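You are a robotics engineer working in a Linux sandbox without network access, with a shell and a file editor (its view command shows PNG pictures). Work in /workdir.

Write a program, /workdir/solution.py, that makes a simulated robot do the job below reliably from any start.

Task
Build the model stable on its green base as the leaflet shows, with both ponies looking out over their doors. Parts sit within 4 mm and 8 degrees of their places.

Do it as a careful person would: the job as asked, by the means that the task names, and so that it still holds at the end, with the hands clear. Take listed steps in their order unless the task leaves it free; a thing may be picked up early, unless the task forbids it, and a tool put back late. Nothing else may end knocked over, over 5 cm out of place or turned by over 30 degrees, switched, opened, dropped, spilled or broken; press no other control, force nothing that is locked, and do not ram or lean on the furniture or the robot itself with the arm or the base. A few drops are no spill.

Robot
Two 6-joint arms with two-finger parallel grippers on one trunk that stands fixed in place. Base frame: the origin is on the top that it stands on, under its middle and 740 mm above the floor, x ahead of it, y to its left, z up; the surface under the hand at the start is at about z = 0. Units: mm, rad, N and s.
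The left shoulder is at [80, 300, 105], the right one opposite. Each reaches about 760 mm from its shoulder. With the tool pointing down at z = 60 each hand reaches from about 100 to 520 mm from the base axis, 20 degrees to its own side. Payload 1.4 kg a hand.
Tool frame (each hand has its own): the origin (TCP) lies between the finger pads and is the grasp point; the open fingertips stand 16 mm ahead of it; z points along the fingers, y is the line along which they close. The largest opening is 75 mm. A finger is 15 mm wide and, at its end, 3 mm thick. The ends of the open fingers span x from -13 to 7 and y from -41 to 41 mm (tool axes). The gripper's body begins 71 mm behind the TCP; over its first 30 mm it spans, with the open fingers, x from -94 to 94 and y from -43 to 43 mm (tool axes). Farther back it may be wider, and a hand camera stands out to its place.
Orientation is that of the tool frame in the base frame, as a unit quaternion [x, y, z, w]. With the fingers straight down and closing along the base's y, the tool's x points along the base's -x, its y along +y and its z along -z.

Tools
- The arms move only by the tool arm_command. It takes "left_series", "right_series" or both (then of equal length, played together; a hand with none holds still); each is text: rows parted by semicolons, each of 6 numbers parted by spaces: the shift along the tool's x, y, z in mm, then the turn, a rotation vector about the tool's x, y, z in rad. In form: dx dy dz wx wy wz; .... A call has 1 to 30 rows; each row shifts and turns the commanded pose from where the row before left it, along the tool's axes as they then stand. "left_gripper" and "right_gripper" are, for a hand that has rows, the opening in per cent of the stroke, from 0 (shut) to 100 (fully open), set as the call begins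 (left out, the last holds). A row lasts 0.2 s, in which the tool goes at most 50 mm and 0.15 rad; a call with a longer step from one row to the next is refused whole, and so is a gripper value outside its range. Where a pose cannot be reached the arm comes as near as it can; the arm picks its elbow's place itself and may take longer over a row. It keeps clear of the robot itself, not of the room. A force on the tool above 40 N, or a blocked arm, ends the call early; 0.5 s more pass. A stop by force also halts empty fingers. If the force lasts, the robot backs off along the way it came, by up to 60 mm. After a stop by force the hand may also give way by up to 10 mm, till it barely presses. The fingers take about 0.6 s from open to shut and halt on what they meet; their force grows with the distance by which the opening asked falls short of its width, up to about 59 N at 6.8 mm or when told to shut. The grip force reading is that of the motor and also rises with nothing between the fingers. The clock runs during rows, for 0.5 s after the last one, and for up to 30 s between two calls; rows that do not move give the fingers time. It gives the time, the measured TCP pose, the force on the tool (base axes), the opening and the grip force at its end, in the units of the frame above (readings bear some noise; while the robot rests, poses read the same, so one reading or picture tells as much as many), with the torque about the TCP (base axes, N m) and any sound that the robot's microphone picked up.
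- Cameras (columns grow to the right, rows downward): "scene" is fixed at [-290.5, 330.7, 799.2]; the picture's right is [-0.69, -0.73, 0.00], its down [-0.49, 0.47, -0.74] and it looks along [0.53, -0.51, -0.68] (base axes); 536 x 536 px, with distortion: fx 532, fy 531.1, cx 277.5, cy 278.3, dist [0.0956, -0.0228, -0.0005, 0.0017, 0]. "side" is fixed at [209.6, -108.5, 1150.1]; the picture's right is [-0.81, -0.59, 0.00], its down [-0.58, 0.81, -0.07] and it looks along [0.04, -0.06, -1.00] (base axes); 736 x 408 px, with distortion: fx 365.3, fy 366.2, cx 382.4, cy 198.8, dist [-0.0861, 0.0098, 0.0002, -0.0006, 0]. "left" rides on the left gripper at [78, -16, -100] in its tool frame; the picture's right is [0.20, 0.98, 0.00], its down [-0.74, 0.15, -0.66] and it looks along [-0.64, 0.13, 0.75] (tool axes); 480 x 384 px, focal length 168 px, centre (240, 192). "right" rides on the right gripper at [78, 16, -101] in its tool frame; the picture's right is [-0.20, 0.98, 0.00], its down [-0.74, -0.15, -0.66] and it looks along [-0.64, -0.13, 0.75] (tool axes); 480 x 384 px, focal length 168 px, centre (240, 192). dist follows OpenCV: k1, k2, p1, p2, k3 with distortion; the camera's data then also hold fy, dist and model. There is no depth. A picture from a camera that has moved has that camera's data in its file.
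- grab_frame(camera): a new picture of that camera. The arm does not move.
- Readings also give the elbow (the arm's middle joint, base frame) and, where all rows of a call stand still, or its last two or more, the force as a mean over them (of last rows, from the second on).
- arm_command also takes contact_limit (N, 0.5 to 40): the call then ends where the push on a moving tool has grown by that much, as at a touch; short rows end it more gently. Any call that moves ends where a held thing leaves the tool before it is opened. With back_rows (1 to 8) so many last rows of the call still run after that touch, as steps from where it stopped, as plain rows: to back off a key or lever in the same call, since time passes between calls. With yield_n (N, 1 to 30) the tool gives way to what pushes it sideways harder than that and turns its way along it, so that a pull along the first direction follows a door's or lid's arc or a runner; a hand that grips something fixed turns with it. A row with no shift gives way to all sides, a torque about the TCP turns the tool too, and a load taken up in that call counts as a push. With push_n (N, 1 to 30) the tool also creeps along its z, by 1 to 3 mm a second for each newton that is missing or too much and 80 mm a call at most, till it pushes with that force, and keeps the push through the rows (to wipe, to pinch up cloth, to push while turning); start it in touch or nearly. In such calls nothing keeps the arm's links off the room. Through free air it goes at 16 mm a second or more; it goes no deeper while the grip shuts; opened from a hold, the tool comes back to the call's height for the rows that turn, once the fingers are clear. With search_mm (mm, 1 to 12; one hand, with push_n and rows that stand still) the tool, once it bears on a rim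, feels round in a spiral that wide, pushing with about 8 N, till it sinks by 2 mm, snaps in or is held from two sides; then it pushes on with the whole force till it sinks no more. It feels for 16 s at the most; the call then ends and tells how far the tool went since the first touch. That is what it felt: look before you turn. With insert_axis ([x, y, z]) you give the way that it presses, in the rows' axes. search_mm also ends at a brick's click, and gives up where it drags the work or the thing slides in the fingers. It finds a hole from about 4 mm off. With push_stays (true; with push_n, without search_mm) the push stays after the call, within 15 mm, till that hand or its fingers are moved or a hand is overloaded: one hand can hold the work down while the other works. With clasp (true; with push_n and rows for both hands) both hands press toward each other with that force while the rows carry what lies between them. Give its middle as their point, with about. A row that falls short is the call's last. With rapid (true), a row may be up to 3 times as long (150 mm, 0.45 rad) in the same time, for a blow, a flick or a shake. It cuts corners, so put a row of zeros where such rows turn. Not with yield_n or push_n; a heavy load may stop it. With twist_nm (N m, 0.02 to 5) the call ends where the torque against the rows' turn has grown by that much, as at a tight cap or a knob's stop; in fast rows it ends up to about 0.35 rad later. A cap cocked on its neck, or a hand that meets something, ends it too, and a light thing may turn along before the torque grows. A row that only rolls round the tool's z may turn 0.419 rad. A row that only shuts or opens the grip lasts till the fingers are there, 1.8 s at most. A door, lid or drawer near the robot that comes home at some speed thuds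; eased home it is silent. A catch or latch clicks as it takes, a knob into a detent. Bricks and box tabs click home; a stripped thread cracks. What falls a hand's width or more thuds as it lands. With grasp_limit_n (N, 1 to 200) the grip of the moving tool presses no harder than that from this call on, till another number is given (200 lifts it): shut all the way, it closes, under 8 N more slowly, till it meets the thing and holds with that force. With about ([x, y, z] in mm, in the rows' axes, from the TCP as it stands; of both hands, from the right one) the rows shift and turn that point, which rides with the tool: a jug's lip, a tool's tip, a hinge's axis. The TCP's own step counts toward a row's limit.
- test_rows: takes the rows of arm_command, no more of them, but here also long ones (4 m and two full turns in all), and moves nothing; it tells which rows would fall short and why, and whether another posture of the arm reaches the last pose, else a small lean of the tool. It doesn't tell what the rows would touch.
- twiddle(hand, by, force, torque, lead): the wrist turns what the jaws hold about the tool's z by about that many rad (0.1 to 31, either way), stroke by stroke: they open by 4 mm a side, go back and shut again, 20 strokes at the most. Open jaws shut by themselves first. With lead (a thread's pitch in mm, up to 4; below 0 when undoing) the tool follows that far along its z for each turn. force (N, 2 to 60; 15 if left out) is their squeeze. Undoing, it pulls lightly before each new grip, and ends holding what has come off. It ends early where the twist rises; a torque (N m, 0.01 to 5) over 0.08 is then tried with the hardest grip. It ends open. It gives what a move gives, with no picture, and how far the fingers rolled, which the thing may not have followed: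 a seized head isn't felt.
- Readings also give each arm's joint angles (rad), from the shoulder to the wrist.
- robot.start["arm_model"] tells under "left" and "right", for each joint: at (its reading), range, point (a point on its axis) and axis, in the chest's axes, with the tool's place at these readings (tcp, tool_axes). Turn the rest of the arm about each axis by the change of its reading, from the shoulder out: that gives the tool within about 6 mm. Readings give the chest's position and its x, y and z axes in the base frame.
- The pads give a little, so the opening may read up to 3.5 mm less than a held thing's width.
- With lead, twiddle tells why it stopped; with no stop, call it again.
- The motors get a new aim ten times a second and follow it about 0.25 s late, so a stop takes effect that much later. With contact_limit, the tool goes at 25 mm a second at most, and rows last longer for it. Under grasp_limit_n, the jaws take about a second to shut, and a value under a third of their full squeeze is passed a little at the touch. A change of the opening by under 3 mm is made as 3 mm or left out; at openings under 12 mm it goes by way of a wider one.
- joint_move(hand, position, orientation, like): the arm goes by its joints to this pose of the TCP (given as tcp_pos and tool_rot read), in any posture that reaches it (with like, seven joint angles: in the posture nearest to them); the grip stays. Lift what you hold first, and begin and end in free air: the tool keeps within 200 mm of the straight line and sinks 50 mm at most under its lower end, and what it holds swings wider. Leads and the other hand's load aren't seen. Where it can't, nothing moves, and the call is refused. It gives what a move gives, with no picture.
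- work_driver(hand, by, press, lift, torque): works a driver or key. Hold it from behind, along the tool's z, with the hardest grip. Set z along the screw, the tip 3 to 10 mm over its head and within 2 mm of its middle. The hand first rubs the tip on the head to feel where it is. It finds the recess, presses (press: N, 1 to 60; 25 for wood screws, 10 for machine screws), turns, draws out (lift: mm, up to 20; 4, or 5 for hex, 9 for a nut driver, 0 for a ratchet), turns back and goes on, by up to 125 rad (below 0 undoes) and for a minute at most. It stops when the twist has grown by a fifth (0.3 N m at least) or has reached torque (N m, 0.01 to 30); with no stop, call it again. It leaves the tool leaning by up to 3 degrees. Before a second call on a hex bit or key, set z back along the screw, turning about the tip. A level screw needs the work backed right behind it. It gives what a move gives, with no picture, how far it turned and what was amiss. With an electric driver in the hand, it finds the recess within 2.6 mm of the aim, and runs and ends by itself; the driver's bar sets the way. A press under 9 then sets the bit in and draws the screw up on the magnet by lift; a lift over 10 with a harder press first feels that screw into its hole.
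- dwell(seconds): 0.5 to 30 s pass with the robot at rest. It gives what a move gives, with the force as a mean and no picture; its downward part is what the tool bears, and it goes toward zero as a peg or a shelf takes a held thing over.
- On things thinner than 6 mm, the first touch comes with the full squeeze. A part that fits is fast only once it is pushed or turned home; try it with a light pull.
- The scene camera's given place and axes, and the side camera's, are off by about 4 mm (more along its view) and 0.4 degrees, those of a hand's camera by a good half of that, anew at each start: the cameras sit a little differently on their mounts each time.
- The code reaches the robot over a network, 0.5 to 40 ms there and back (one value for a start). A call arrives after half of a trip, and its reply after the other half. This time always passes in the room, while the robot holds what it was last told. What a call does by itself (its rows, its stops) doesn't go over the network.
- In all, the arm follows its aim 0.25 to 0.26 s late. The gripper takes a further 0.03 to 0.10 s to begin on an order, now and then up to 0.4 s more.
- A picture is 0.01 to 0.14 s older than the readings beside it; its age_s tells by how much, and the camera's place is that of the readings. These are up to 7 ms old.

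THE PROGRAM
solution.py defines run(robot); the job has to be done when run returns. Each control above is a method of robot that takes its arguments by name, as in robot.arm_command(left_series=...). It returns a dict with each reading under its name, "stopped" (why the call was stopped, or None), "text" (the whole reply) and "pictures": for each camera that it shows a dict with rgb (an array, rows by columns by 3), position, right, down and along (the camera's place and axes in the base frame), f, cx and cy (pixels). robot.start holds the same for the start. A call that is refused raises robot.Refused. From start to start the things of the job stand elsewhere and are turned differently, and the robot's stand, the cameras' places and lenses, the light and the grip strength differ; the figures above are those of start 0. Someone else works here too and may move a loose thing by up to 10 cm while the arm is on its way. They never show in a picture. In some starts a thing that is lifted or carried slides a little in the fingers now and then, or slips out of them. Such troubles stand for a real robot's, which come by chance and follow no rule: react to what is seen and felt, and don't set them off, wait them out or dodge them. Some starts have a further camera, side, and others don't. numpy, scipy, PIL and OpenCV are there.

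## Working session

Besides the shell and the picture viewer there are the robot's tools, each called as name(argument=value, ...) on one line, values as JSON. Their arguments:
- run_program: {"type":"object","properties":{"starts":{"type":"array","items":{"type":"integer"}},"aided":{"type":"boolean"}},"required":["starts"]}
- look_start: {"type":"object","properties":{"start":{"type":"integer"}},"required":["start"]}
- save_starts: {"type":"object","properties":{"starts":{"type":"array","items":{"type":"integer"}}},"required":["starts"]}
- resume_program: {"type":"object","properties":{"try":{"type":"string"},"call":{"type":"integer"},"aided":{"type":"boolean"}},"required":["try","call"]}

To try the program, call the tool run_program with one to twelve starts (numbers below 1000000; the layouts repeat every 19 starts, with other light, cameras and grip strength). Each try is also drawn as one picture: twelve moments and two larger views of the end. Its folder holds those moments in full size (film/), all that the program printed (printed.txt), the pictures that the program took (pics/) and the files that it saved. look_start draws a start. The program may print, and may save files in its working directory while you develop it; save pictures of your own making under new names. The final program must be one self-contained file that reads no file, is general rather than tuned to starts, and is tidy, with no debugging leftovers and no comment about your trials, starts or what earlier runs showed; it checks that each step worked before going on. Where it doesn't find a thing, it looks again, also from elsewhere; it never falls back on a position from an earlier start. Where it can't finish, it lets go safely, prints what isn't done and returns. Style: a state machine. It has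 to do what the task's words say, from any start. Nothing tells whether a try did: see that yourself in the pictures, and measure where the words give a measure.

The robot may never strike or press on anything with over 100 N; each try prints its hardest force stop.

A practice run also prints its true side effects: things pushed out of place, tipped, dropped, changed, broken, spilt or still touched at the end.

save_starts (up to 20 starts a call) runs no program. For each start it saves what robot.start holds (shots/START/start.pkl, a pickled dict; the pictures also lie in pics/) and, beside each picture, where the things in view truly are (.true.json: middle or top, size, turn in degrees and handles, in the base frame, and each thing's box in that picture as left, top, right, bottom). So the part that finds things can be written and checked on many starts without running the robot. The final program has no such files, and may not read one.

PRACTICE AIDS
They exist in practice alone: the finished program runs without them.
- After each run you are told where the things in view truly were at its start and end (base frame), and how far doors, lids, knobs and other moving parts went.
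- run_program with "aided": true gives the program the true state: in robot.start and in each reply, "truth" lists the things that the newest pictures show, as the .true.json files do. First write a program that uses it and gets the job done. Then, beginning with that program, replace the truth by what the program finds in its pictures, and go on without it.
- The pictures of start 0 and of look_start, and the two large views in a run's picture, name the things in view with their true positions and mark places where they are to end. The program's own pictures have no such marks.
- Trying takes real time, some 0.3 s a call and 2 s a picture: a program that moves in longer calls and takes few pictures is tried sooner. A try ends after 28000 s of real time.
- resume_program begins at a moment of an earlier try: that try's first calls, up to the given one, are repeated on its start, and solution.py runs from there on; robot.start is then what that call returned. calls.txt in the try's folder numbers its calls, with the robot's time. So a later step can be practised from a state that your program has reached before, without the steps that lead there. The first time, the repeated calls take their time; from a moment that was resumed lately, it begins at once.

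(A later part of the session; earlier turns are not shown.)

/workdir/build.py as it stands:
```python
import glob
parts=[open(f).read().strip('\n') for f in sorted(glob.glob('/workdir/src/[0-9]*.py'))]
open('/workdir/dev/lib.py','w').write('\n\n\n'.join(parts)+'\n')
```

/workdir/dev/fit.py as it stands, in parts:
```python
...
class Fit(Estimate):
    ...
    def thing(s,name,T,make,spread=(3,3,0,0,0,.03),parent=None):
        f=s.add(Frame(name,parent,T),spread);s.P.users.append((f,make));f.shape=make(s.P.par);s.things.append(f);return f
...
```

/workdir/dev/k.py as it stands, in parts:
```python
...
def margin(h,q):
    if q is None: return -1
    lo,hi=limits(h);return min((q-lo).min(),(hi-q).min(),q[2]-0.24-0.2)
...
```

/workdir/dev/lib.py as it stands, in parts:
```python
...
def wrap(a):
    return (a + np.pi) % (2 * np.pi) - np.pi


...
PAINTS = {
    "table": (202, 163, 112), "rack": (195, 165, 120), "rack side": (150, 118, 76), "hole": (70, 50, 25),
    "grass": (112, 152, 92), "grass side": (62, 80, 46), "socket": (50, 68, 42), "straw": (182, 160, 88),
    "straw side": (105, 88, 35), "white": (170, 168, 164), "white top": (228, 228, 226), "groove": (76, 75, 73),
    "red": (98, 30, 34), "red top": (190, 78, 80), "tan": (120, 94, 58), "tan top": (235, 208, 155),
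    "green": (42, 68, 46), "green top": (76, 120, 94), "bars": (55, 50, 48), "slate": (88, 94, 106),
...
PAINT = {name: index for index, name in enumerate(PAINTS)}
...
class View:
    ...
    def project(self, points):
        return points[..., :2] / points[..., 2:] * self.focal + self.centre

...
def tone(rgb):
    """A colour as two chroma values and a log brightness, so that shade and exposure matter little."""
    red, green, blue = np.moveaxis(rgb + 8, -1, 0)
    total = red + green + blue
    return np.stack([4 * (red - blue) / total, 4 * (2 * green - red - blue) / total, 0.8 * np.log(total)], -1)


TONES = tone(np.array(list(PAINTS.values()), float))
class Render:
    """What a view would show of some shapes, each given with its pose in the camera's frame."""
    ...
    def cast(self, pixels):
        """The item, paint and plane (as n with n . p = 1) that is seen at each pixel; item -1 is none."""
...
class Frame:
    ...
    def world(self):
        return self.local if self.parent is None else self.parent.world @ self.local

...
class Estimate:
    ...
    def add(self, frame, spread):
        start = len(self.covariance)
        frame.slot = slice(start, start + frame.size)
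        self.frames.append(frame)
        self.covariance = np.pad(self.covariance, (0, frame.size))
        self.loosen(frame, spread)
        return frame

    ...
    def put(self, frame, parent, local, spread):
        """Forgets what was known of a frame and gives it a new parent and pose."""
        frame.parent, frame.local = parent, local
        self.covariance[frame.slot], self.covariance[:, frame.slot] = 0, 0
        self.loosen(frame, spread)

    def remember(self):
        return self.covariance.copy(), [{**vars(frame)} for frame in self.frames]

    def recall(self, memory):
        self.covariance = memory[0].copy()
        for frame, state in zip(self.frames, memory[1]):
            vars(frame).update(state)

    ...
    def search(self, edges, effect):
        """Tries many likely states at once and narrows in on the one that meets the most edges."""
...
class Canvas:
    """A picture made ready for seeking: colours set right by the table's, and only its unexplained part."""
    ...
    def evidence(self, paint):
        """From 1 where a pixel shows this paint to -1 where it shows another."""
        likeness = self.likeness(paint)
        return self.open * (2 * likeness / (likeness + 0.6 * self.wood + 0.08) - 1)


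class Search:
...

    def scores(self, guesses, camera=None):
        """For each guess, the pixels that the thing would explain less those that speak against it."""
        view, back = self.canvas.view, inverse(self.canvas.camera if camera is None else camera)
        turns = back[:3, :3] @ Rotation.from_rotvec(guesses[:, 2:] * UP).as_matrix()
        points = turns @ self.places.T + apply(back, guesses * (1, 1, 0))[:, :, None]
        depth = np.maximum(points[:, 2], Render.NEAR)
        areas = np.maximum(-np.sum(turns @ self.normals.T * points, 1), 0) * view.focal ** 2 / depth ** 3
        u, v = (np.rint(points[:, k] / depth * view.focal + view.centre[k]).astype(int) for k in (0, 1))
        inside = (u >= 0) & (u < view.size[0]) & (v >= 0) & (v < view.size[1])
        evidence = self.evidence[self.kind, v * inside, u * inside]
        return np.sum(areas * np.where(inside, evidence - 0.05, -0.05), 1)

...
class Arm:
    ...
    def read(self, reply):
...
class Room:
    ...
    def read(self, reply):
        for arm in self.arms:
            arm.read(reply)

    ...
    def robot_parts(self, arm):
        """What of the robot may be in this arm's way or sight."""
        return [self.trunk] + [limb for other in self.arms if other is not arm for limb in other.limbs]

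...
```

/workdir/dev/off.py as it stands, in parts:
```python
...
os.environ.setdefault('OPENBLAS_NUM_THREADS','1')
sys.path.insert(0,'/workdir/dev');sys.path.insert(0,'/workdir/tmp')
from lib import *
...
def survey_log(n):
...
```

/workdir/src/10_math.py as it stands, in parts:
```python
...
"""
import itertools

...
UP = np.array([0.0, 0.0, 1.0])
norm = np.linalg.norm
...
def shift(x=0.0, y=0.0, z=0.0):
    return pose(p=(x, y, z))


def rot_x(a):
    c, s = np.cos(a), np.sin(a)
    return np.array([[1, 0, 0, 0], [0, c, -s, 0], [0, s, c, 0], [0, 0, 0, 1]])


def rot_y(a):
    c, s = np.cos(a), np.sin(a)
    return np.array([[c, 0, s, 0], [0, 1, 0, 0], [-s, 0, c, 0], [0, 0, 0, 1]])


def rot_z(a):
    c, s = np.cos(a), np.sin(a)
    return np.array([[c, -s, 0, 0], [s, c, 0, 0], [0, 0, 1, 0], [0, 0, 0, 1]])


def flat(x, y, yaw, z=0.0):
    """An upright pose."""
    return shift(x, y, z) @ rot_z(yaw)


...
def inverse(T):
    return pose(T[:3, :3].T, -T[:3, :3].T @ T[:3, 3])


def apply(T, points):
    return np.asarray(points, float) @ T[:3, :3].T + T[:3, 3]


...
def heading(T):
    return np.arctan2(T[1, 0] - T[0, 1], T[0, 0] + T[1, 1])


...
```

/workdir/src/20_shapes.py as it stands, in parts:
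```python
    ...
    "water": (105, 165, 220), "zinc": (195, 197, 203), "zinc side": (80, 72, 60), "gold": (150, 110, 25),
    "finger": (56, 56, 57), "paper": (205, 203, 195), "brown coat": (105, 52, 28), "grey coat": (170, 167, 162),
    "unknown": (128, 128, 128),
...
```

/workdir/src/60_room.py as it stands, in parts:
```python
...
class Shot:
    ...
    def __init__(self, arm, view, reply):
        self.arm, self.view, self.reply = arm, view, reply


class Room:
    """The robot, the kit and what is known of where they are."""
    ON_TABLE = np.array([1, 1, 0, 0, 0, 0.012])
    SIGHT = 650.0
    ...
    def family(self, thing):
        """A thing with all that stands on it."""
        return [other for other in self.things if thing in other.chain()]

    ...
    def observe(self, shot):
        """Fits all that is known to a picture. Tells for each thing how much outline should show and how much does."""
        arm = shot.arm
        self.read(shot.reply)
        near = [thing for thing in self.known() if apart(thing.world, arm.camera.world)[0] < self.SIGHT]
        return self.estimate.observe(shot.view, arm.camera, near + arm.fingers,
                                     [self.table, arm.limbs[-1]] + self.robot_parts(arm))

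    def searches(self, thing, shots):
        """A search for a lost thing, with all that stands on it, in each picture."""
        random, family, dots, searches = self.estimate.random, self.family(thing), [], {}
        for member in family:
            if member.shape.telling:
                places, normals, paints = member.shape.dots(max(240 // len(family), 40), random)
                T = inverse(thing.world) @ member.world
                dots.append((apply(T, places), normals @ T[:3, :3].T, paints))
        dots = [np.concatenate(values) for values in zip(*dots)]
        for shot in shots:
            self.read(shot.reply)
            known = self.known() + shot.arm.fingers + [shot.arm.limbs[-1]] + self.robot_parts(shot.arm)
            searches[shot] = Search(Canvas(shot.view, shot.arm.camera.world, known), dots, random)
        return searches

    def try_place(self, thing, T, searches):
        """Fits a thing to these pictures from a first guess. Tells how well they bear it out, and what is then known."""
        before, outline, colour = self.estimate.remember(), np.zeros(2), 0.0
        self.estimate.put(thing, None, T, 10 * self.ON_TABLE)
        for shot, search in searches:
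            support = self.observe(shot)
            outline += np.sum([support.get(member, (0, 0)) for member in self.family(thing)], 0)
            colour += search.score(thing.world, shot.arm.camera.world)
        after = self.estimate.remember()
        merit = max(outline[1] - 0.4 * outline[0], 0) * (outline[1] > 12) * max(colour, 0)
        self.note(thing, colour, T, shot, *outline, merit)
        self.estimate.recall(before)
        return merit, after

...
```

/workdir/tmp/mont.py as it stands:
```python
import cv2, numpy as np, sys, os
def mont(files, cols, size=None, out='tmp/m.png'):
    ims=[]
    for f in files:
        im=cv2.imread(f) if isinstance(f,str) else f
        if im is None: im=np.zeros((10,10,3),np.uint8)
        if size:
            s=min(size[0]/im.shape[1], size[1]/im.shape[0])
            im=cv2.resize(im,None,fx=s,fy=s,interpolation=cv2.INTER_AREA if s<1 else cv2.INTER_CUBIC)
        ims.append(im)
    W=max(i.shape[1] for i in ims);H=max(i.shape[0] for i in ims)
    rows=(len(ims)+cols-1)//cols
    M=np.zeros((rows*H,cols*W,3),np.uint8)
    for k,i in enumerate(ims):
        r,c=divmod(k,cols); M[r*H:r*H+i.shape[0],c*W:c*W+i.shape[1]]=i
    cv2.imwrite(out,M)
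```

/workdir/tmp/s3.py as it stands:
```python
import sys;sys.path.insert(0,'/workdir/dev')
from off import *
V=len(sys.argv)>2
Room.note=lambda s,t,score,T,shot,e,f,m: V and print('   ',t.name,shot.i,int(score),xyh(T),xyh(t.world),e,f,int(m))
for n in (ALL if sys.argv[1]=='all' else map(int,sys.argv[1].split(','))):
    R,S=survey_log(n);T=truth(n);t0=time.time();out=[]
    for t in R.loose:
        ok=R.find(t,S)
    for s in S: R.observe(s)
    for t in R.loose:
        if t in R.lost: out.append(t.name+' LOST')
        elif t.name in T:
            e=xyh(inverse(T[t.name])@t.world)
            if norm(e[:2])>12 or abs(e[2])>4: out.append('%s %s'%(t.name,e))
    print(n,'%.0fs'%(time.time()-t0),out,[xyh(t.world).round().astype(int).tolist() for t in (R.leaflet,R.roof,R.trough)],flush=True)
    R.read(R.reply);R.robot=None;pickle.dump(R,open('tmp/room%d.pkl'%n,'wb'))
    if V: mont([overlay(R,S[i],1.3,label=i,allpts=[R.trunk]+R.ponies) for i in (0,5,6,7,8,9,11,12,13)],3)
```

```bash
cd /workdir; cat > tmp/s4.py <<'EOF'
import sys;sys.path.insert(0,'/workdir/dev')
from off import *
ims=[]
for n,i,paints in ((3,13,('red','white','paper')),(3,8,('brown coat','grey coat','straw')),(6,12,('brown coat','grey coat','straw'))):
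    R,S=survey_log(n);s=S[i];R.read(s.reply);C=Canvas(s.view,s.arm.camera.world,s.arm.fingers+[s.arm.limbs[-1]]+R.robot_parts(s.arm))
    ims.append(s.view.rgb[:250,:,::-1].astype('u1'))
    for p in paints: ims.append(np.repeat((127+127*C.evidence(p)[:250,:,None]).astype('u1'),3,2))
mont(ims,4)
EOF
python tmp/s4.py; python tmp/s3.py 3 v | grep -v -e trough -e roof -e base | head -50;  python tmp/s4.py
```

```text
    leaflet 2 -132263 [335.5 536.6 -74.2] [336.4 533.4 -76.5] 94.0 4.0 0
    leaflet 7 22379 [352.6 -82.1 -90.5] [352.4 -82.2 -90.6] 89.0 1.0 0
    leaflet 7 34167 [268.6   1.1 -63.7] [268.4   1.4 -63.5] 162.0 1.0 0
    leaflet 8 28711 [254.  -46.8 -52. ] [255.6 -46.8 -51.9] 165.0 6.0 0
    leaflet 10 29336 [ 364.  -313.1 -104.8] [ 364.  -313.1 -104.8] 10.0 0.0 0
    leaflet 2 -128431 [215.2 579.3 -43.7] [213.5 581.  -48.8] 74.0 4.0 0
    leaflet 3 -20934 [  64.   644.8 -136.8] [  60.3  645.4 -141.3] 109.0 2.0 0
    leaflet 10 15014 [ 343.6 -266.2  -92.9] [ 343.4 -266.4  -93.4] 6.0 0.0 0
    post rack 5 4727 [451.6 180.1  76.8] [454.2 176.2  79.7] 420.0 300.0 624028
    post rack 5 4633 [453.5 176.9 -98.5] [ 454.1  175.4 -100.4] 432.0 315.0 658834
    post rack 12 3338 [ 545.5 -121.3  -93.7] [ 548.7 -123.2  -92.6] 250.0 62.0 0
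    post rack 12 2923 [544.2 -93.8  84.6] [ 545.7 -107.6   88.5] 262.0 59.0 0
    post rack 10 2544 [ 483.  -537.8  153.2] [ 477.  -535.5  148. ] 209.0 27.0 0
    post rack 8 2380 [ 467.5  144.2 -115.2] [ 474.1  161.1 -104. ] 162.0 92.0 64754
    post rack 11 1956 [ 524.3 -517.1  -42.8] [ 525.  -524.3  -46.2] 230.0 15.0 0
    post rack 10 2282 [ 512.7 -544.4  -27. ] [ 518.7 -554.4  -31.2] 145.0 37.0 0
    post rack 1 9687 [ 454.1  175.4 -100.4] [ 454.7  177.2 -100.5] 1065.0 793.0 3555392
    post rack 1 9633 [454.1 175.4  79.6] [454.9 176.8  79.4] 1050.0 753.0 3207970
    brown pony 8 -159 [ 318.5 -426.5  156.6] [ 315.1 -428.7  165.6] 36.0 22.0 0
    brown pony 8 -119 [ 318.8 -426.5  156.4] [ 315.7 -426.7  170. ] 35.0 27.0 0
    brown pony 2 85 [233.3 689.4 -95.7] [233.3 689.4 -95.7] 15.0 0.0 0
    brown pony 2 76 [ 233.5  688.  -109.3] [ 233.5  688.  -109.3] 15.0 0.0 0
    brown pony 9 -166 [ 327.  -428.9  160.3] [ 325.5 -431.3  157. ] 21.0 11.0 0
    brown pony 5 27 [239.  692.2 -96.4] [239.  692.2 -96.4] 27.0 0.0 0
    brown pony 11 37 [ 284.  -406.8  -32.9] [ 284.  -406.8  -32.9] 0.0 0.0 0
    grey pony 9 259 [  73.  -753.3  124.7] [  73.7 -767.9  123.4] 37.0 1.0 0
    grey pony 9 202 [  73.1 -759.8  122.2] [  69.5 -771.8  120. ] 36.0 6.0 0
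    grey pony 1 309 [ 507.7  -66.5 -162.9] [ 515.4  -68.7 -164. ] 8.0 2.0 0
    grey pony 1 311 [ 504.6  -67.9 -160.5] [ 514.6  -67.9 -161.5] 7.0 3.0 0
    grey pony 7 342 [ 494.2 -296.5 -147. ] [ 505.4 -302.3 -148.8] 32.0 3.0 0
    grey pony 7 341 [ 495.8 -297.3 -147.5] [ 505.4 -302.4 -149.1] 32.0 3.0 0
    grey pony 12 137 [ 509.2 -111.3  -86.3] [ 494.1 -112.2  -87.7] 7.0 6.0 0
    grey pony 13 284 [ 498.8 -297.1 -144.1] [ 509.2 -302.6 -145.4] 36.0 2.0 0
3 14s ['leaflet LOST', 'panel rack LOST', 'brown pony LOST', 'grey pony LOST'] [[0, 0, 0], [563, -509, -31], [263, -525, 22]]
```

View /workdir/tmp/m.png

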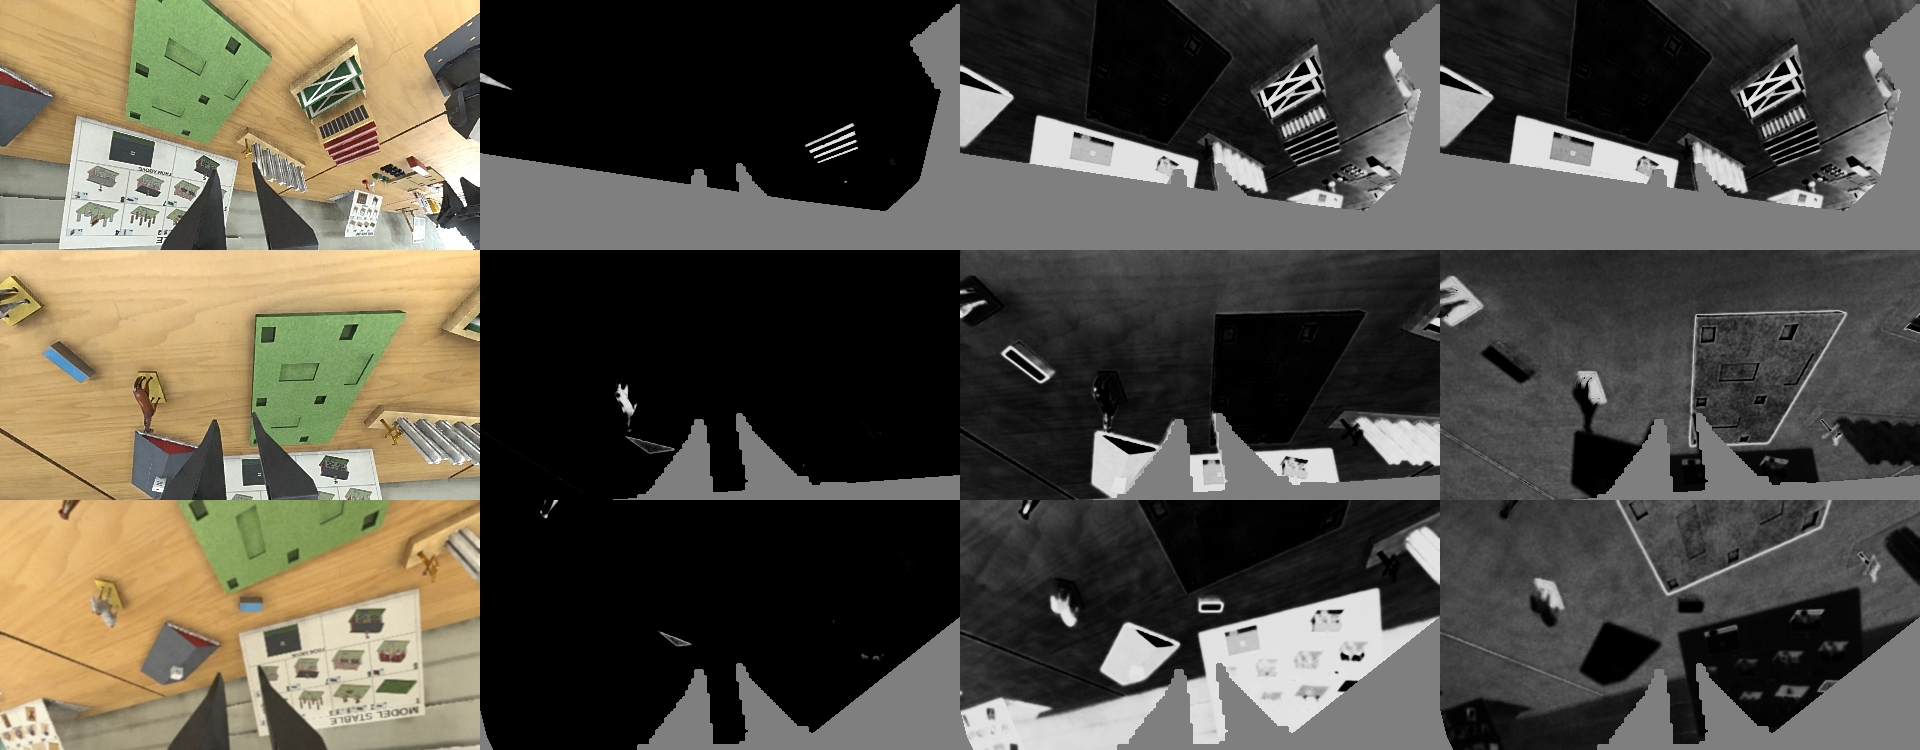

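```bash
cd /workdir; cat > src/35_finding.py <<'EOF'
# ---------------------------------------------------------------- finding things by their colours

# Colours that tell things apart: chroma, brightness, the spread of that brightness, and the paints that show them.
COLOURS = (((0.72, 0.12), 4.8, 0.40, ("table",)),
           ((0.22, 0.93), 4.6, 0.40, ("grass", "green top")),
           ((1.45, -1.2), 4.3, 0.45, ("red", "red top")),
           ((-0.1, 0.00), 4.4, 0.28, ("slate",)),
           ((0.08, 0.02), 5.1, 0.28, ("white", "paper", "grey coat")),
           ((-0.85, 0.05), 5.0, 0.30, ("water",)),
           ((0.90, 0.45), 4.9, 0.25, ("straw",)),
           ((1.55, 0.25), 4.6, 0.35, ("gold",)),
           ((1.35, -0.45), 4.2, 0.35, ("brown coat",)))
COLOUR = {PAINT[paint]: index for index, colour in enumerate(COLOURS) for paint in colour[3]}


def colour_evidence(view):
    """For each colour and pixel, from 1 if it shows that colour to -1 if another; 0 beyond the table."""
    rgb = cv2.GaussianBlur(view.rgb, (3, 3), 0.7)
    wood = np.all(abs(tone(rgb) - TONES[PAINT["table"]]) < (0.35, 0.15, 0.7), -1)
    wood = cv2.erode(wood.astype(np.uint8), np.ones((7, 7)))
    table = np.zeros(wood.shape, np.uint8)
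    if wood.any():
        rgb *= np.array(PAINTS["table"]) / np.median(rgb[wood > 0], 0)
        cv2.fillConvexPoly(table, cv2.convexHull(cv2.findNonZero(wood)), 1)
    tones, likeness = tone(rgb), []
    for chroma, brightness, spread, _ in COLOURS:
        vivid, angle = norm(chroma), np.arctan2(chroma[1], chroma[0])
        miss = (tones - (*chroma, brightness)) @ rot_z(angle)[:3, :3] / (0.13 + 0.14 * vivid, 0.08 + 0.05 * vivid, spread)
        likeness.append((1 + np.sum(miss ** 2, -1) / 8) ** -5.5)
    likeness = np.array(likeness, np.float32)
    likeness[0] *= 2
    return table * (2 * likeness / (likeness.sum(0) + 0.001) - 1)


def covered(view, items):
    """The pixels at which these shapes would show, with a margin."""
    rows, columns = np.mgrid[1:view.size[1]:3, 1:view.size[0]:3]
    seen = Render(view, items).cast(np.column_stack([columns.ravel(), rows.ravel()]))[0] >= 0
    return cv2.dilate(cv2.resize(seen.reshape(rows.shape).astype(np.uint8), tuple(view.size)), np.ones((5, 5))) > 0


class Looks:
    """Points of the telling colours on some shapes, and from which sides each of them is seen."""
    BEARINGS, HEIGHTS = 16, 4

    def __init__(self, items, view, random):
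        telling = [(shape, T) for shape, T in items if shape.telling]
        dots = []
        for shape, T in telling:
            places, normals, paints = shape.dots(max(200 // len(telling), 70), random)
            dots.append((apply(T, places), normals @ T[:3, :3].T, paints))
        self.places, self.normals, paints = (np.concatenate(values) for values in zip(*dots))
        self.colours = np.array([COLOUR[paint] for paint in paints])
        self.seen = np.zeros((self.HEIGHTS, self.BEARINGS, len(paints)), bool)
        for height, bearing in np.ndindex(self.seen.shape[:2]):
            back = inverse(rot_z(2 * np.pi * bearing / self.BEARINGS) @ rot_y(0.35 * (height + 0.5))
                           @ shift(z=600) @ rot_x(np.pi))
            points = apply(back, self.places)
            _, found, planes = Render(view, [(shape, back @ T) for shape, T in items]).cast(view.project(points))
            self.seen[height, bearing] = (found == paints) & (np.sum(planes * points, 1) < 1.01)

    def seen_from(self, ways, yaws):
        """Which points are seen from these directions, when the shapes are turned by these angles."""
        bearings = np.rint((np.arctan2(ways[:, 1], ways[:, 0]) - yaws) * self.BEARINGS / (2 * np.pi)).astype(int)
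        heights = (np.arctan2(norm(ways[:, :2], axis=1), ways[:, 2]) / 0.35).astype(int)
        return self.seen[np.minimum(heights, self.HEIGHTS - 1), bearings % self.BEARINGS]


class Search:
    """Seeks a thing that rests on the table in one picture."""
    RANGE = 700.0

    def __init__(self, view, camera, evidence, looks, random):
        self.view, self.camera, self.evidence, self.looks, self.random = view, camera, evidence, looks, random

    def guesses(self, count):
        """Random places (x, y, yaw) that put a point of the thing onto a pixel of its colour."""
        guesses, camera, looks = [np.zeros((0, 3))], self.camera, self.looks
        for colour in np.unique(looks.colours):
            rows, columns = np.nonzero(cv2.blur(self.evidence[colour], (3, 3)) > 0.3)
            if len(rows) > 8:
                share = min(int(count * np.mean(looks.colours == colour)), 20 * len(rows))
                chosen, yaw = self.random.integers(len(rows), size=share), self.random.uniform(-np.pi, np.pi, share)
                dot = self.random.choice(looks.places[looks.colours == colour], share)
                rays = self.view.rays(np.column_stack([columns[chosen], rows[chosen]])) @ camera[:3, :3].T
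                way = rays * (dot[:, 2:] - camera[2, 3]) / np.minimum(rays[:, 2:], -1e-6)
                middle = (way + camera[:3, 3]) @ (1, 1j, 0) - np.exp(1j * yaw) * (dot @ (1, 1j, 0))
                guesses.append(np.column_stack([middle.real, middle.imag, yaw])[norm(way, axis=1) < self.RANGE])
        guesses = np.vstack(guesses)
        return guesses[guesses[:, 0] > 0]

    def score(self, T):
        return self.scores(np.array([[T[0, 3], T[1, 3], heading(T)]]))[0]

    def scores(self, guesses):
        """For each guess, the pixels that the thing would explain less those that speak against it."""
        view, looks, back = self.view, self.looks, inverse(self.camera)
        turns = back[:3, :3] @ Rotation.from_rotvec(guesses[:, 2:] * UP).as_matrix()
        points = turns @ looks.places.T + apply(back, guesses * (1, 1, 0))[:, :, None]
        depth = np.maximum(points[:, 2], Render.NEAR)
        areas = np.maximum(-np.sum(turns @ looks.normals.T * points, 1), 0) * view.focal ** 2 / depth ** 3
        areas *= looks.seen_from(self.camera[:3, 3] - guesses * (1, 1, 0), guesses[:, 2]) * (depth > 80)
        u, v = (np.rint(points[:, k] / depth * view.focal + view.centre[k]).astype(int) for k in (0, 1))
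        inside = (u >= 0) & (u < view.size[0]) & (v >= 0) & (v < view.size[1])
        return np.sum(areas * (inside * self.evidence[looks.colours, v * inside, u * inside] - 0.03), 1)

    def best(self, count):
        """The best few places that differ from each other, as (score, pose)."""
        guesses, radius = self.guesses(2500), norm(self.looks.places[:, :2], axis=1).mean()
        scores, results = self.scores(guesses) if len(guesses) else [], []
        while len(results) < count and len(guesses):
            first = best = guesses[scores.argmax()]
            for width in (0.3, 0.2, 0.12, 0.07, 0.04):
                tries = best + np.vstack([np.zeros(3), self.random.normal(size=(80, 3)) * width * (radius, radius, 1)])
                values = self.scores(tries)
                best = tries[values.argmax()]
            results.append((values.max(), flat(*best)))
            for x, y, yaw in (first, best):
                turned = abs(np.sin(guesses[:, 2] - yaw)) > 0.5
                other = (norm(guesses[:, :2] - (x, y), axis=1) > 0.5 * radius) | turned
                guesses, scores = guesses[other], scores[other]
        return [result for result in results if result[0] > 10]
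EOF
python - <<'EOF'
p='/workdir/src/60_room.py';s=open(p).read()
a=s.index('    def searches');b=s.index('    def try_place')
s=s[:a]+'''    def searches(self, thing, shots):
        """A search for a lost thing, with all that stands on it, in each picture."""
        random, searches = self.estimate.random, {}
        looks = Looks([(member.shape, inverse(thing.world) @ member.world) for member in self.family(thing)],
                      shots[0].view, random)
        for shot in shots:
            self.read(shot.reply)
            arm, back = shot.arm, inverse(shot.arm.camera.world)
            known = self.known() + arm.fingers + [arm.limbs[-1]] + self.robot_parts(arm)
            unexplained = ~covered(shot.view, [(frame.shape, back @ frame.world) for frame in known])
            searches[shot] = Search(shot.view, arm.camera.world, shot.evidence * unexplained, looks, random)
        return searches

'''+s[b:]
s=s.replace('''            colour += search.score(thing.world, shot.arm.camera.world)
''','''            search.camera, first = shot.arm.camera.world, search.camera
            colour += search.score(thing.world)
            search.camera = first
''')
s=s.replace('''        self.arm, self.view, self.reply = arm, view, reply
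''','''        self.arm, self.view, self.reply = arm, view, reply

    @functools.cached_property
    def evidence(self):
        return colour_evidence(self.view)
''')
open(p,'w').write(s)
p='/workdir/src/10_math.py';s=open(p).read()
s=s.replace("import itertools","import functools\nimport itertools");open(p,'w').write(s)
EOF
python build.py; cat > tmp/s4.py <<'EOF'
import sys;sys.path.insert(0,'/workdir/dev')
from off import *
ims=[];pal=np.array([(90,130,170),(0,200,0),(0,0,255),(60,40,40),(255,255,255),(255,150,0),(0,255,255),(0,140,255),(0,50,110)])
for n,i in ((3,13),(3,8),(6,12),(11,12),(17,0),(2,6)):
    R,S=survey_log(n);s=S[i];E=s.evidence[:,:250]
    ims.append(s.view.rgb[:250,:,::-1].astype('u1'));ims.append(np.where(E.max(0)[...,None]>0,pal[E.argmax(0)],(255,0,255)*(E.min(0)[...,None]<0)).astype('u1'))
mont(ims,4)
EOF
python tmp/s4.py;(python tmp/s3.py 0,1,2,3,4,5,6,7,8 > tmp/o1.txt 2>&1 & python tmp/s3.py 9,10,11,12,13,14,16,17,18 > tmp/o2.txt 2>&1; wait); cat tmp/o1.txt tmp/o2.txt
```

```text
0 17s ['panel rack [  -2.5  122.6 -179.6]', 'grey pony LOST'] [[541, -261, 1], [373, -506, -96], [199, -645, -10]]
1 18s ['post rack [  -1.5   -5.6 -179.6]'] [[515, -221, 12], [502, -610, 70], [86, -507, 73]]
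2 17s [] [[548, 218, 0], [360, -59, -91], [156, -222, -39]]
3 18s [] [[546, -139, -2], [563, -511, 149], [263, -527, -158]]
4 18s ['base [12.2  7.9  2.3]', 'post rack [-14.3  -1.8   2.1]', 'brown pony LOST', 'grey pony LOST'] [[548, -159, 13], [557, -590, -144], [277, -518, 80]]
5 16s ['panel rack [ 10.2 -12.   -1.1]', 'post rack [ 5.6 16.4 -0.9]'] [[74, -634, 179], [520, -60, 74], [217, -199, -66]]
6 17s [] [[546, -194, -6], [531, -619, -60], [439, -345, -115]]
7 16s ['base [  7.7 -15.7  -1.3]', 'post rack [  5.7  -6.3 178.7]', 'brown pony [ 11.9 -14.2 178.5]', 'grey pony LOST'] [[546, -244, 1], [366, -639, -179], [300, -509, 96]]
8 17s ['panel rack [14.6 -4.4 -0.8]', 'post rack [ 3.4 15.1 -0.5]'] [[534, 184, -2], [424, -164, 3], [125, -54, -163]]
9 18s ['leaflet LOST', 'post rack [12.9  5.  -1.3]'] [[0, 0, 0], [414, -545, 95], [294, -738, -21]]
10 17s ['panel rack [   3.7  121.8 -179.4]', 'post rack [-57.1   1.    0.8]', 'brown pony [11.   6.3 -0.9]', 'grey pony [18.5 -7.6  0.7]'] [[568, -270, 3], [568, -627, 109], [101, -653, 77]]
11 17s ['leaflet LOST', 'panel rack [ 11.2 115.6 179.3]'] [[0, 0, 0], [450, -616, -145], [237, -652, 137]]
12 19s [] [[549, -267, 1], [546, -626, -166], [292, -464, -104]]
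13 18s ['base [13.  -7.7 -2. ]', 'leaflet LOST', 'panel rack [  6.1  67.6 177.7]', 'post rack [16.7  6.2 -2.6]', 'brown pony [  9.1 -21.3  -2.5]', 'grey pony [  0.2 -19.4  -1.8]'] [[0, 0, 0], [524, -600, -44], [327, -659, 102]]
14 16s ['base [-10.1   9.5  -2.2]', 'panel rack [ 19.9 -11.9  -2. ]', 'post rack [10.1 21.2 -1.7]'] [[547, 257, 3], [524, -167, 44], [276, 3, 1]]
16 16s ['panel rack [ -10.4   81.7 -178. ]', 'post rack [-35.3   6.2  -2.1]', 'brown pony [  6.7 -13.2  -2.2]'] [[536, -221, 7], [448, -633, -85], [154, -609, 166]]
17 14s ['post rack [40.8 -5.8  0.7]', 'brown pony [   0.9    1.4 -179.1]'] [[507, 374, 0], [345, -166, 83], [45, -111, 16]]
18 16s ['post rack [  -5.5    0.9 -179.3]'] [[467, 265, -4], [389, -172, 2], [369, -3, -35]]
```

View /workdir/tmp/m.png

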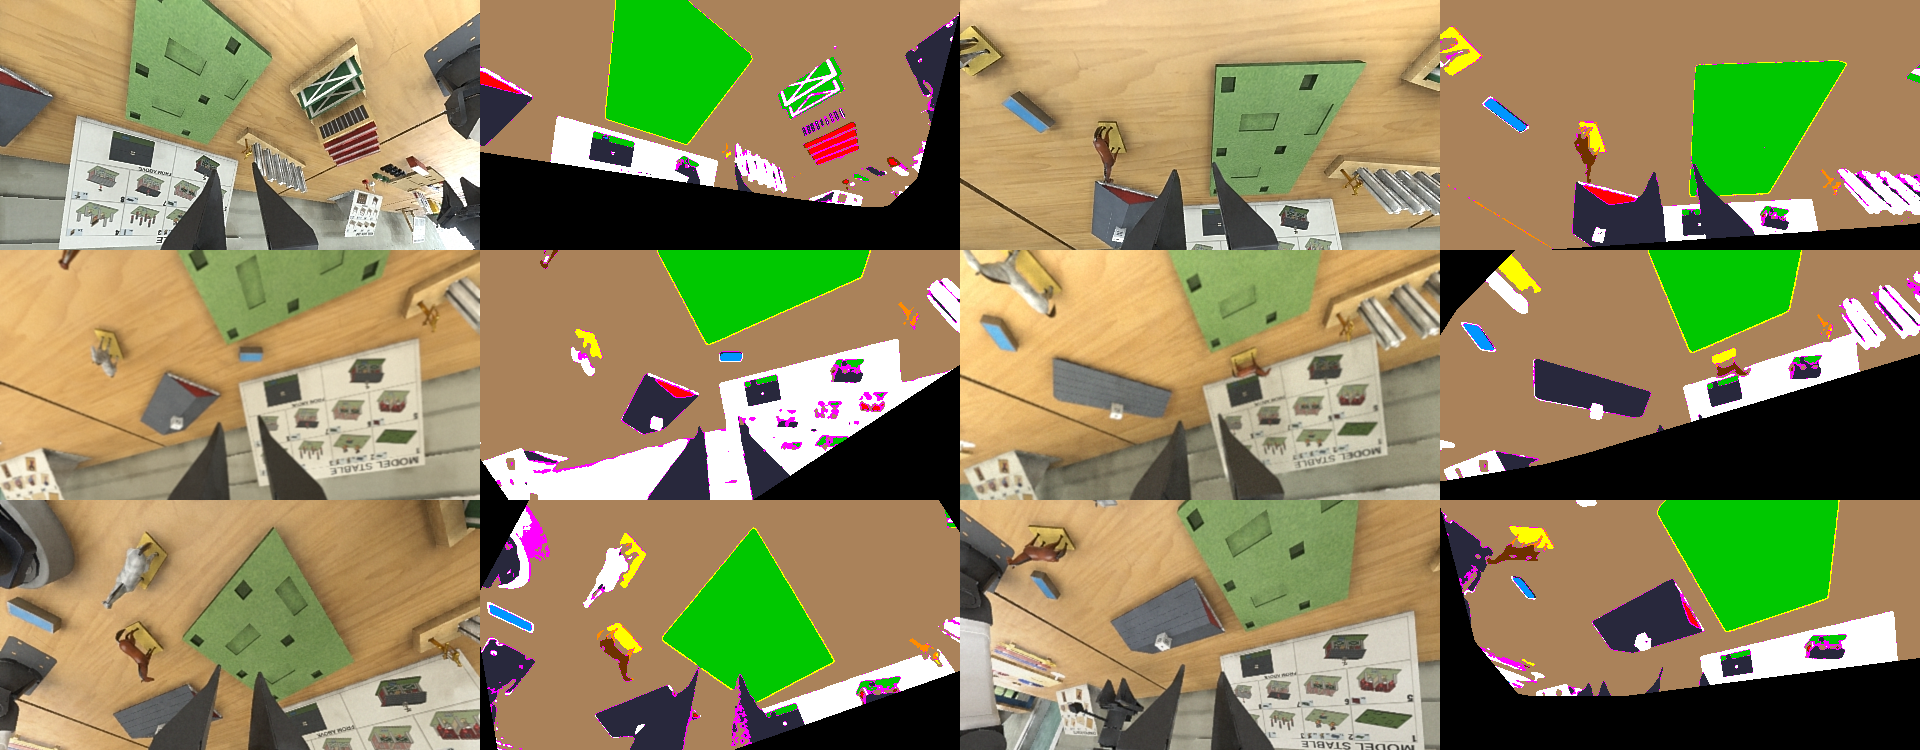

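```bash
cd /workdir; python - <<'EOF'
p='/workdir/src/35_finding.py';s=open(p).read()
s=s.replace('''        self.seen = np.zeros((self.HEIGHTS''','''        areas = np.bincount(self.colours, norm(self.normals, axis=1))
        self.normals *= np.sqrt(areas.max() / areas[self.colours, None])  # A small patch of another colour tells much.
        self.radius = norm(self.places[:, :2], axis=1).mean()
        self.seen = np.zeros((self.HEIGHTS''')
a=s.index('    def score(self, T)');b=s.index('    def scores(')
s=s[:a]+s[b:]
a=s.index('    def best(')
s=s[:a].rstrip()+'''


def best_places(searches, guesses, count):
    """The few best places (score, x, y, yaw) near these guesses, judged by all searches together."""
    def judge(places):
        return sum(search.scores(places) for search in searches)

    def differ(places, other):
        return (norm(places[:, :2] - other[:2], axis=1) > 0.3 * radius) | (abs(wrap(places[:, 2] - other[2])) > 0.5)

    radius, random = searches[0].looks.radius, searches[0].random
    scores, results = judge(guesses) if len(guesses) else [], np.zeros((0, 4))
    for _ in range(count):
        if len(guesses):
            first = best = guesses[scores.argmax()]
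            for width in (0.3, 0.2, 0.12, 0.07, 0.04):
                tries = best + np.vstack([np.zeros(3), random.normal(size=(60, 3)) * width * (radius, radius, 1)])
                values = judge(tries)
                best = tries[values.argmax()]
            if values.max() > 10 and differ(results[:, 1:], best).all():
                results = np.vstack([results, np.r_[values.max(), best]])
            other = differ(guesses, first) & differ(guesses, best)
            guesses, scores = guesses[other], scores[other]
    return results[np.argsort(-results[:, 0])]
'''
open(p,'w').write(s)
p='/workdir/src/60_room.py';s=open(p).read()
a=s.index('    def try_place')
s=s[:a]+'''    def try_place(self, thing, place, searches):
        """Fits a thing to its best pictures from a first guess. Tells how well they bear it out, and what is then known."""
        before, outline, colour = self.estimate.remember(), np.zeros(2), 0.0
        self.estimate.put(thing, None, flat(*place), 10 * self.ON_TABLE)
        scores = {shot: search.scores(place[None])[0] for shot, search in searches.items()}
        for shot in sorted(scores, key=scores.get, reverse=True)[:3]:
            if scores[shot] > 0.1 * max(scores.values()):
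                support = self.observe(shot)
                outline += np.sum([support.get(member, (0, 0)) for member in self.family(thing)], 0)
        for shot, search in searches.items():
            self.read(shot.reply)
            colour += search.scores(np.array([[*thing.world[:2, 3], heading(thing.world)]]), shot.arm.camera.world)[0]
        after = self.estimate.remember()
        merit = max(outline[1] / (outline[0] + 10) - 0.25, 0) * max(colour, 0)
        self.note(thing, colour, flat(*place), max(scores, key=scores.get), *outline, merit)
        self.estimate.recall(before)
        return merit, after

    def find(self, thing, shots):
        """Seeks a lost thing in these pictures by its colours, and takes the place at which its outline fits best."""
        searches = self.searches(thing, shots)
        guesses = np.vstack([best_places([search], search.guesses(2000), 3) for search in searches.values()])[:, 1:]
        places = best_places(list(searches.values()), np.vstack([guesses, guesses + (0, 0, np.pi)]), 6)
        places = places[places[:, 0] > 0.3 * places[:, 0].max(initial=0), 1:]
        self.lost.remove(thing)
        trials = [self.try_place(thing, place, searches) for place in [*places[:4], *(places[:1] + (0, 0, np.pi))]]
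        merit, memory = max(trials, key=lambda trial: trial[0], default=(0, None))
        if merit > 0:
            self.estimate.recall(memory)
        else:
            self.lost.add(thing)
        self.read(self.reply)
        return merit > 0
'''
open(p,'w').write(s)
p='/workdir/src/35_finding.py';s=open(p).read()
s=s.replace('''    def scores(self, guesses):''','''    def scores(self, guesses, camera=None):''').replace('''        view, looks, back = self.view, self.looks, inverse(self.camera)
''','''        camera = self.camera if camera is None else camera
        view, looks, back = self.view, self.looks, inverse(camera)
''').replace("looks.seen_from(self.camera[:3, 3]","looks.seen_from(camera[:3, 3]")
open(p,'w').write(s)
p='/workdir/tmp/s3.py';s=open(p).read()
s=s.replace('''        ok=R.find(t,S)
''','''        ok=R.find(t,S)
        if t in (R.base,R.post_rack):
            for s in S: R.observe(s)
''')
open(p,'w').write(s)
EOF
python build.py;(python tmp/s3.py 0,1,2,3,4,5,6,7,8 > tmp/o1.txt 2>&1 & python tmp/s3.py 9,10,11,12,13,14,16,17,18 > tmp/o2.txt 2>&1; wait); cat tmp/o1.txt tmp/o2.txt
```

```text
0 12s ['leaflet LOST', 'post rack LOST', 'brown pony LOST', 'grey pony LOST'] [[0, 0, 0], [371, -506, 85], [198, -650, -10]]
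1 15s ['leaflet LOST', 'post rack [  -1.    -5.5 -179.6]'] [[0, 0, 0], [502, -611, -110], [86, -507, -107]]
2 11s ['leaflet LOST', 'post rack LOST', 'brown pony LOST', 'grey pony LOST'] [[0, 0, 0], [360, -58, 89], [156, -222, -39]]
3 17s ['leaflet LOST', 'post rack [  -0.6    2.  -180. ]', 'brown pony LOST', 'grey pony LOST'] [[0, 0, 0], [565, -510, -31], [265, -527, -158]]
4 15s ['base [12.5  7.7  2.4]', 'leaflet LOST', 'post rack [-14.3  -1.7   2.2]', 'brown pony LOST', 'grey pony LOST'] [[0, 0, 0], [559, -592, -144], [278, -518, 80]]
5 13s ['panel rack [  9.8 -12.5  -1.2]', 'post rack [ 6.3 16.6 -0.9]'] [[75, -517, 179], [519, -61, -107], [215, -199, 114]]
6 15s ['leaflet LOST', 'brown pony [   2.2    0.1 -179.4]', 'grey pony LOST'] [[0, 0, 0], [532, -619, -60], [440, -346, -115]]
7 18s ['base [  7.9 -16.   -1.4]', 'leaflet LOST', 'brown pony [ 11.8 -14.5  -1.3]', 'grey pony LOST'] [[0, 0, 0], [365, -637, -179], [299, -508, -84]]
8 12s ['base [-1.6 13.6  0.7]', 'leaflet LOST', 'post rack LOST', 'roof LOST', 'brown pony [619.4 420.  -43.5]', 'grey pony LOST'] [[0, 0, 0], [0, 0, 0], [154, -829, 177]]
9 15s ['leaflet LOST', 'post rack [13.2  4.9 -1.2]', 'brown pony LOST', 'grey pony LOST'] [[0, 0, 0], [413, -546, 95], [294, -739, 159]]
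10 15s ['leaflet LOST', 'brown pony [12.1  6.3  0.5]', 'grey pony [15.8 -8.5  0.8]'] [[0, 0, 0], [570, -626, 109], [102, -653, 77]]
11 12s ['leaflet LOST', 'post rack LOST', 'brown pony LOST'] [[0, 0, 0], [449, -616, 35], [236, -652, 137]]
12 15s ['leaflet LOST', 'brown pony LOST'] [[0, 0, 0], [547, -626, -166], [292, -464, 77]]
13 11s ['base [13.6 -7.5 -2.1]', 'leaflet LOST', 'post rack LOST', 'trough LOST', 'brown pony LOST', 'grey pony LOST'] [[0, 0, 0], [524, -601, 136], [0, 0, 0]]
14 13s ['base [-10.1  10.1  -2.3]', 'leaflet LOST', 'panel rack [ 20.2 -12.5  -2.1]', 'post rack LOST', 'brown pony [-523.4  268.1  -21.5]'] [[0, 0, 0], [523, -168, -136], [275, 2, 1]]
16 17s ['leaflet LOST', 'grey pony LOST'] [[0, 0, 0], [466, -616, 98], [170, -605, -11]]
17 12s ['leaflet LOST', 'post rack LOST', 'trough LOST', 'grey pony LOST'] [[0, 0, 0], [345, -166, 83], [0, 0, 0]]
18 15s ['leaflet LOST', 'post rack [  -6.     0.6 -179.1]', 'grey pony LOST'] [[0, 0, 0], [390, -172, 2], [370, -3, 146]]
```

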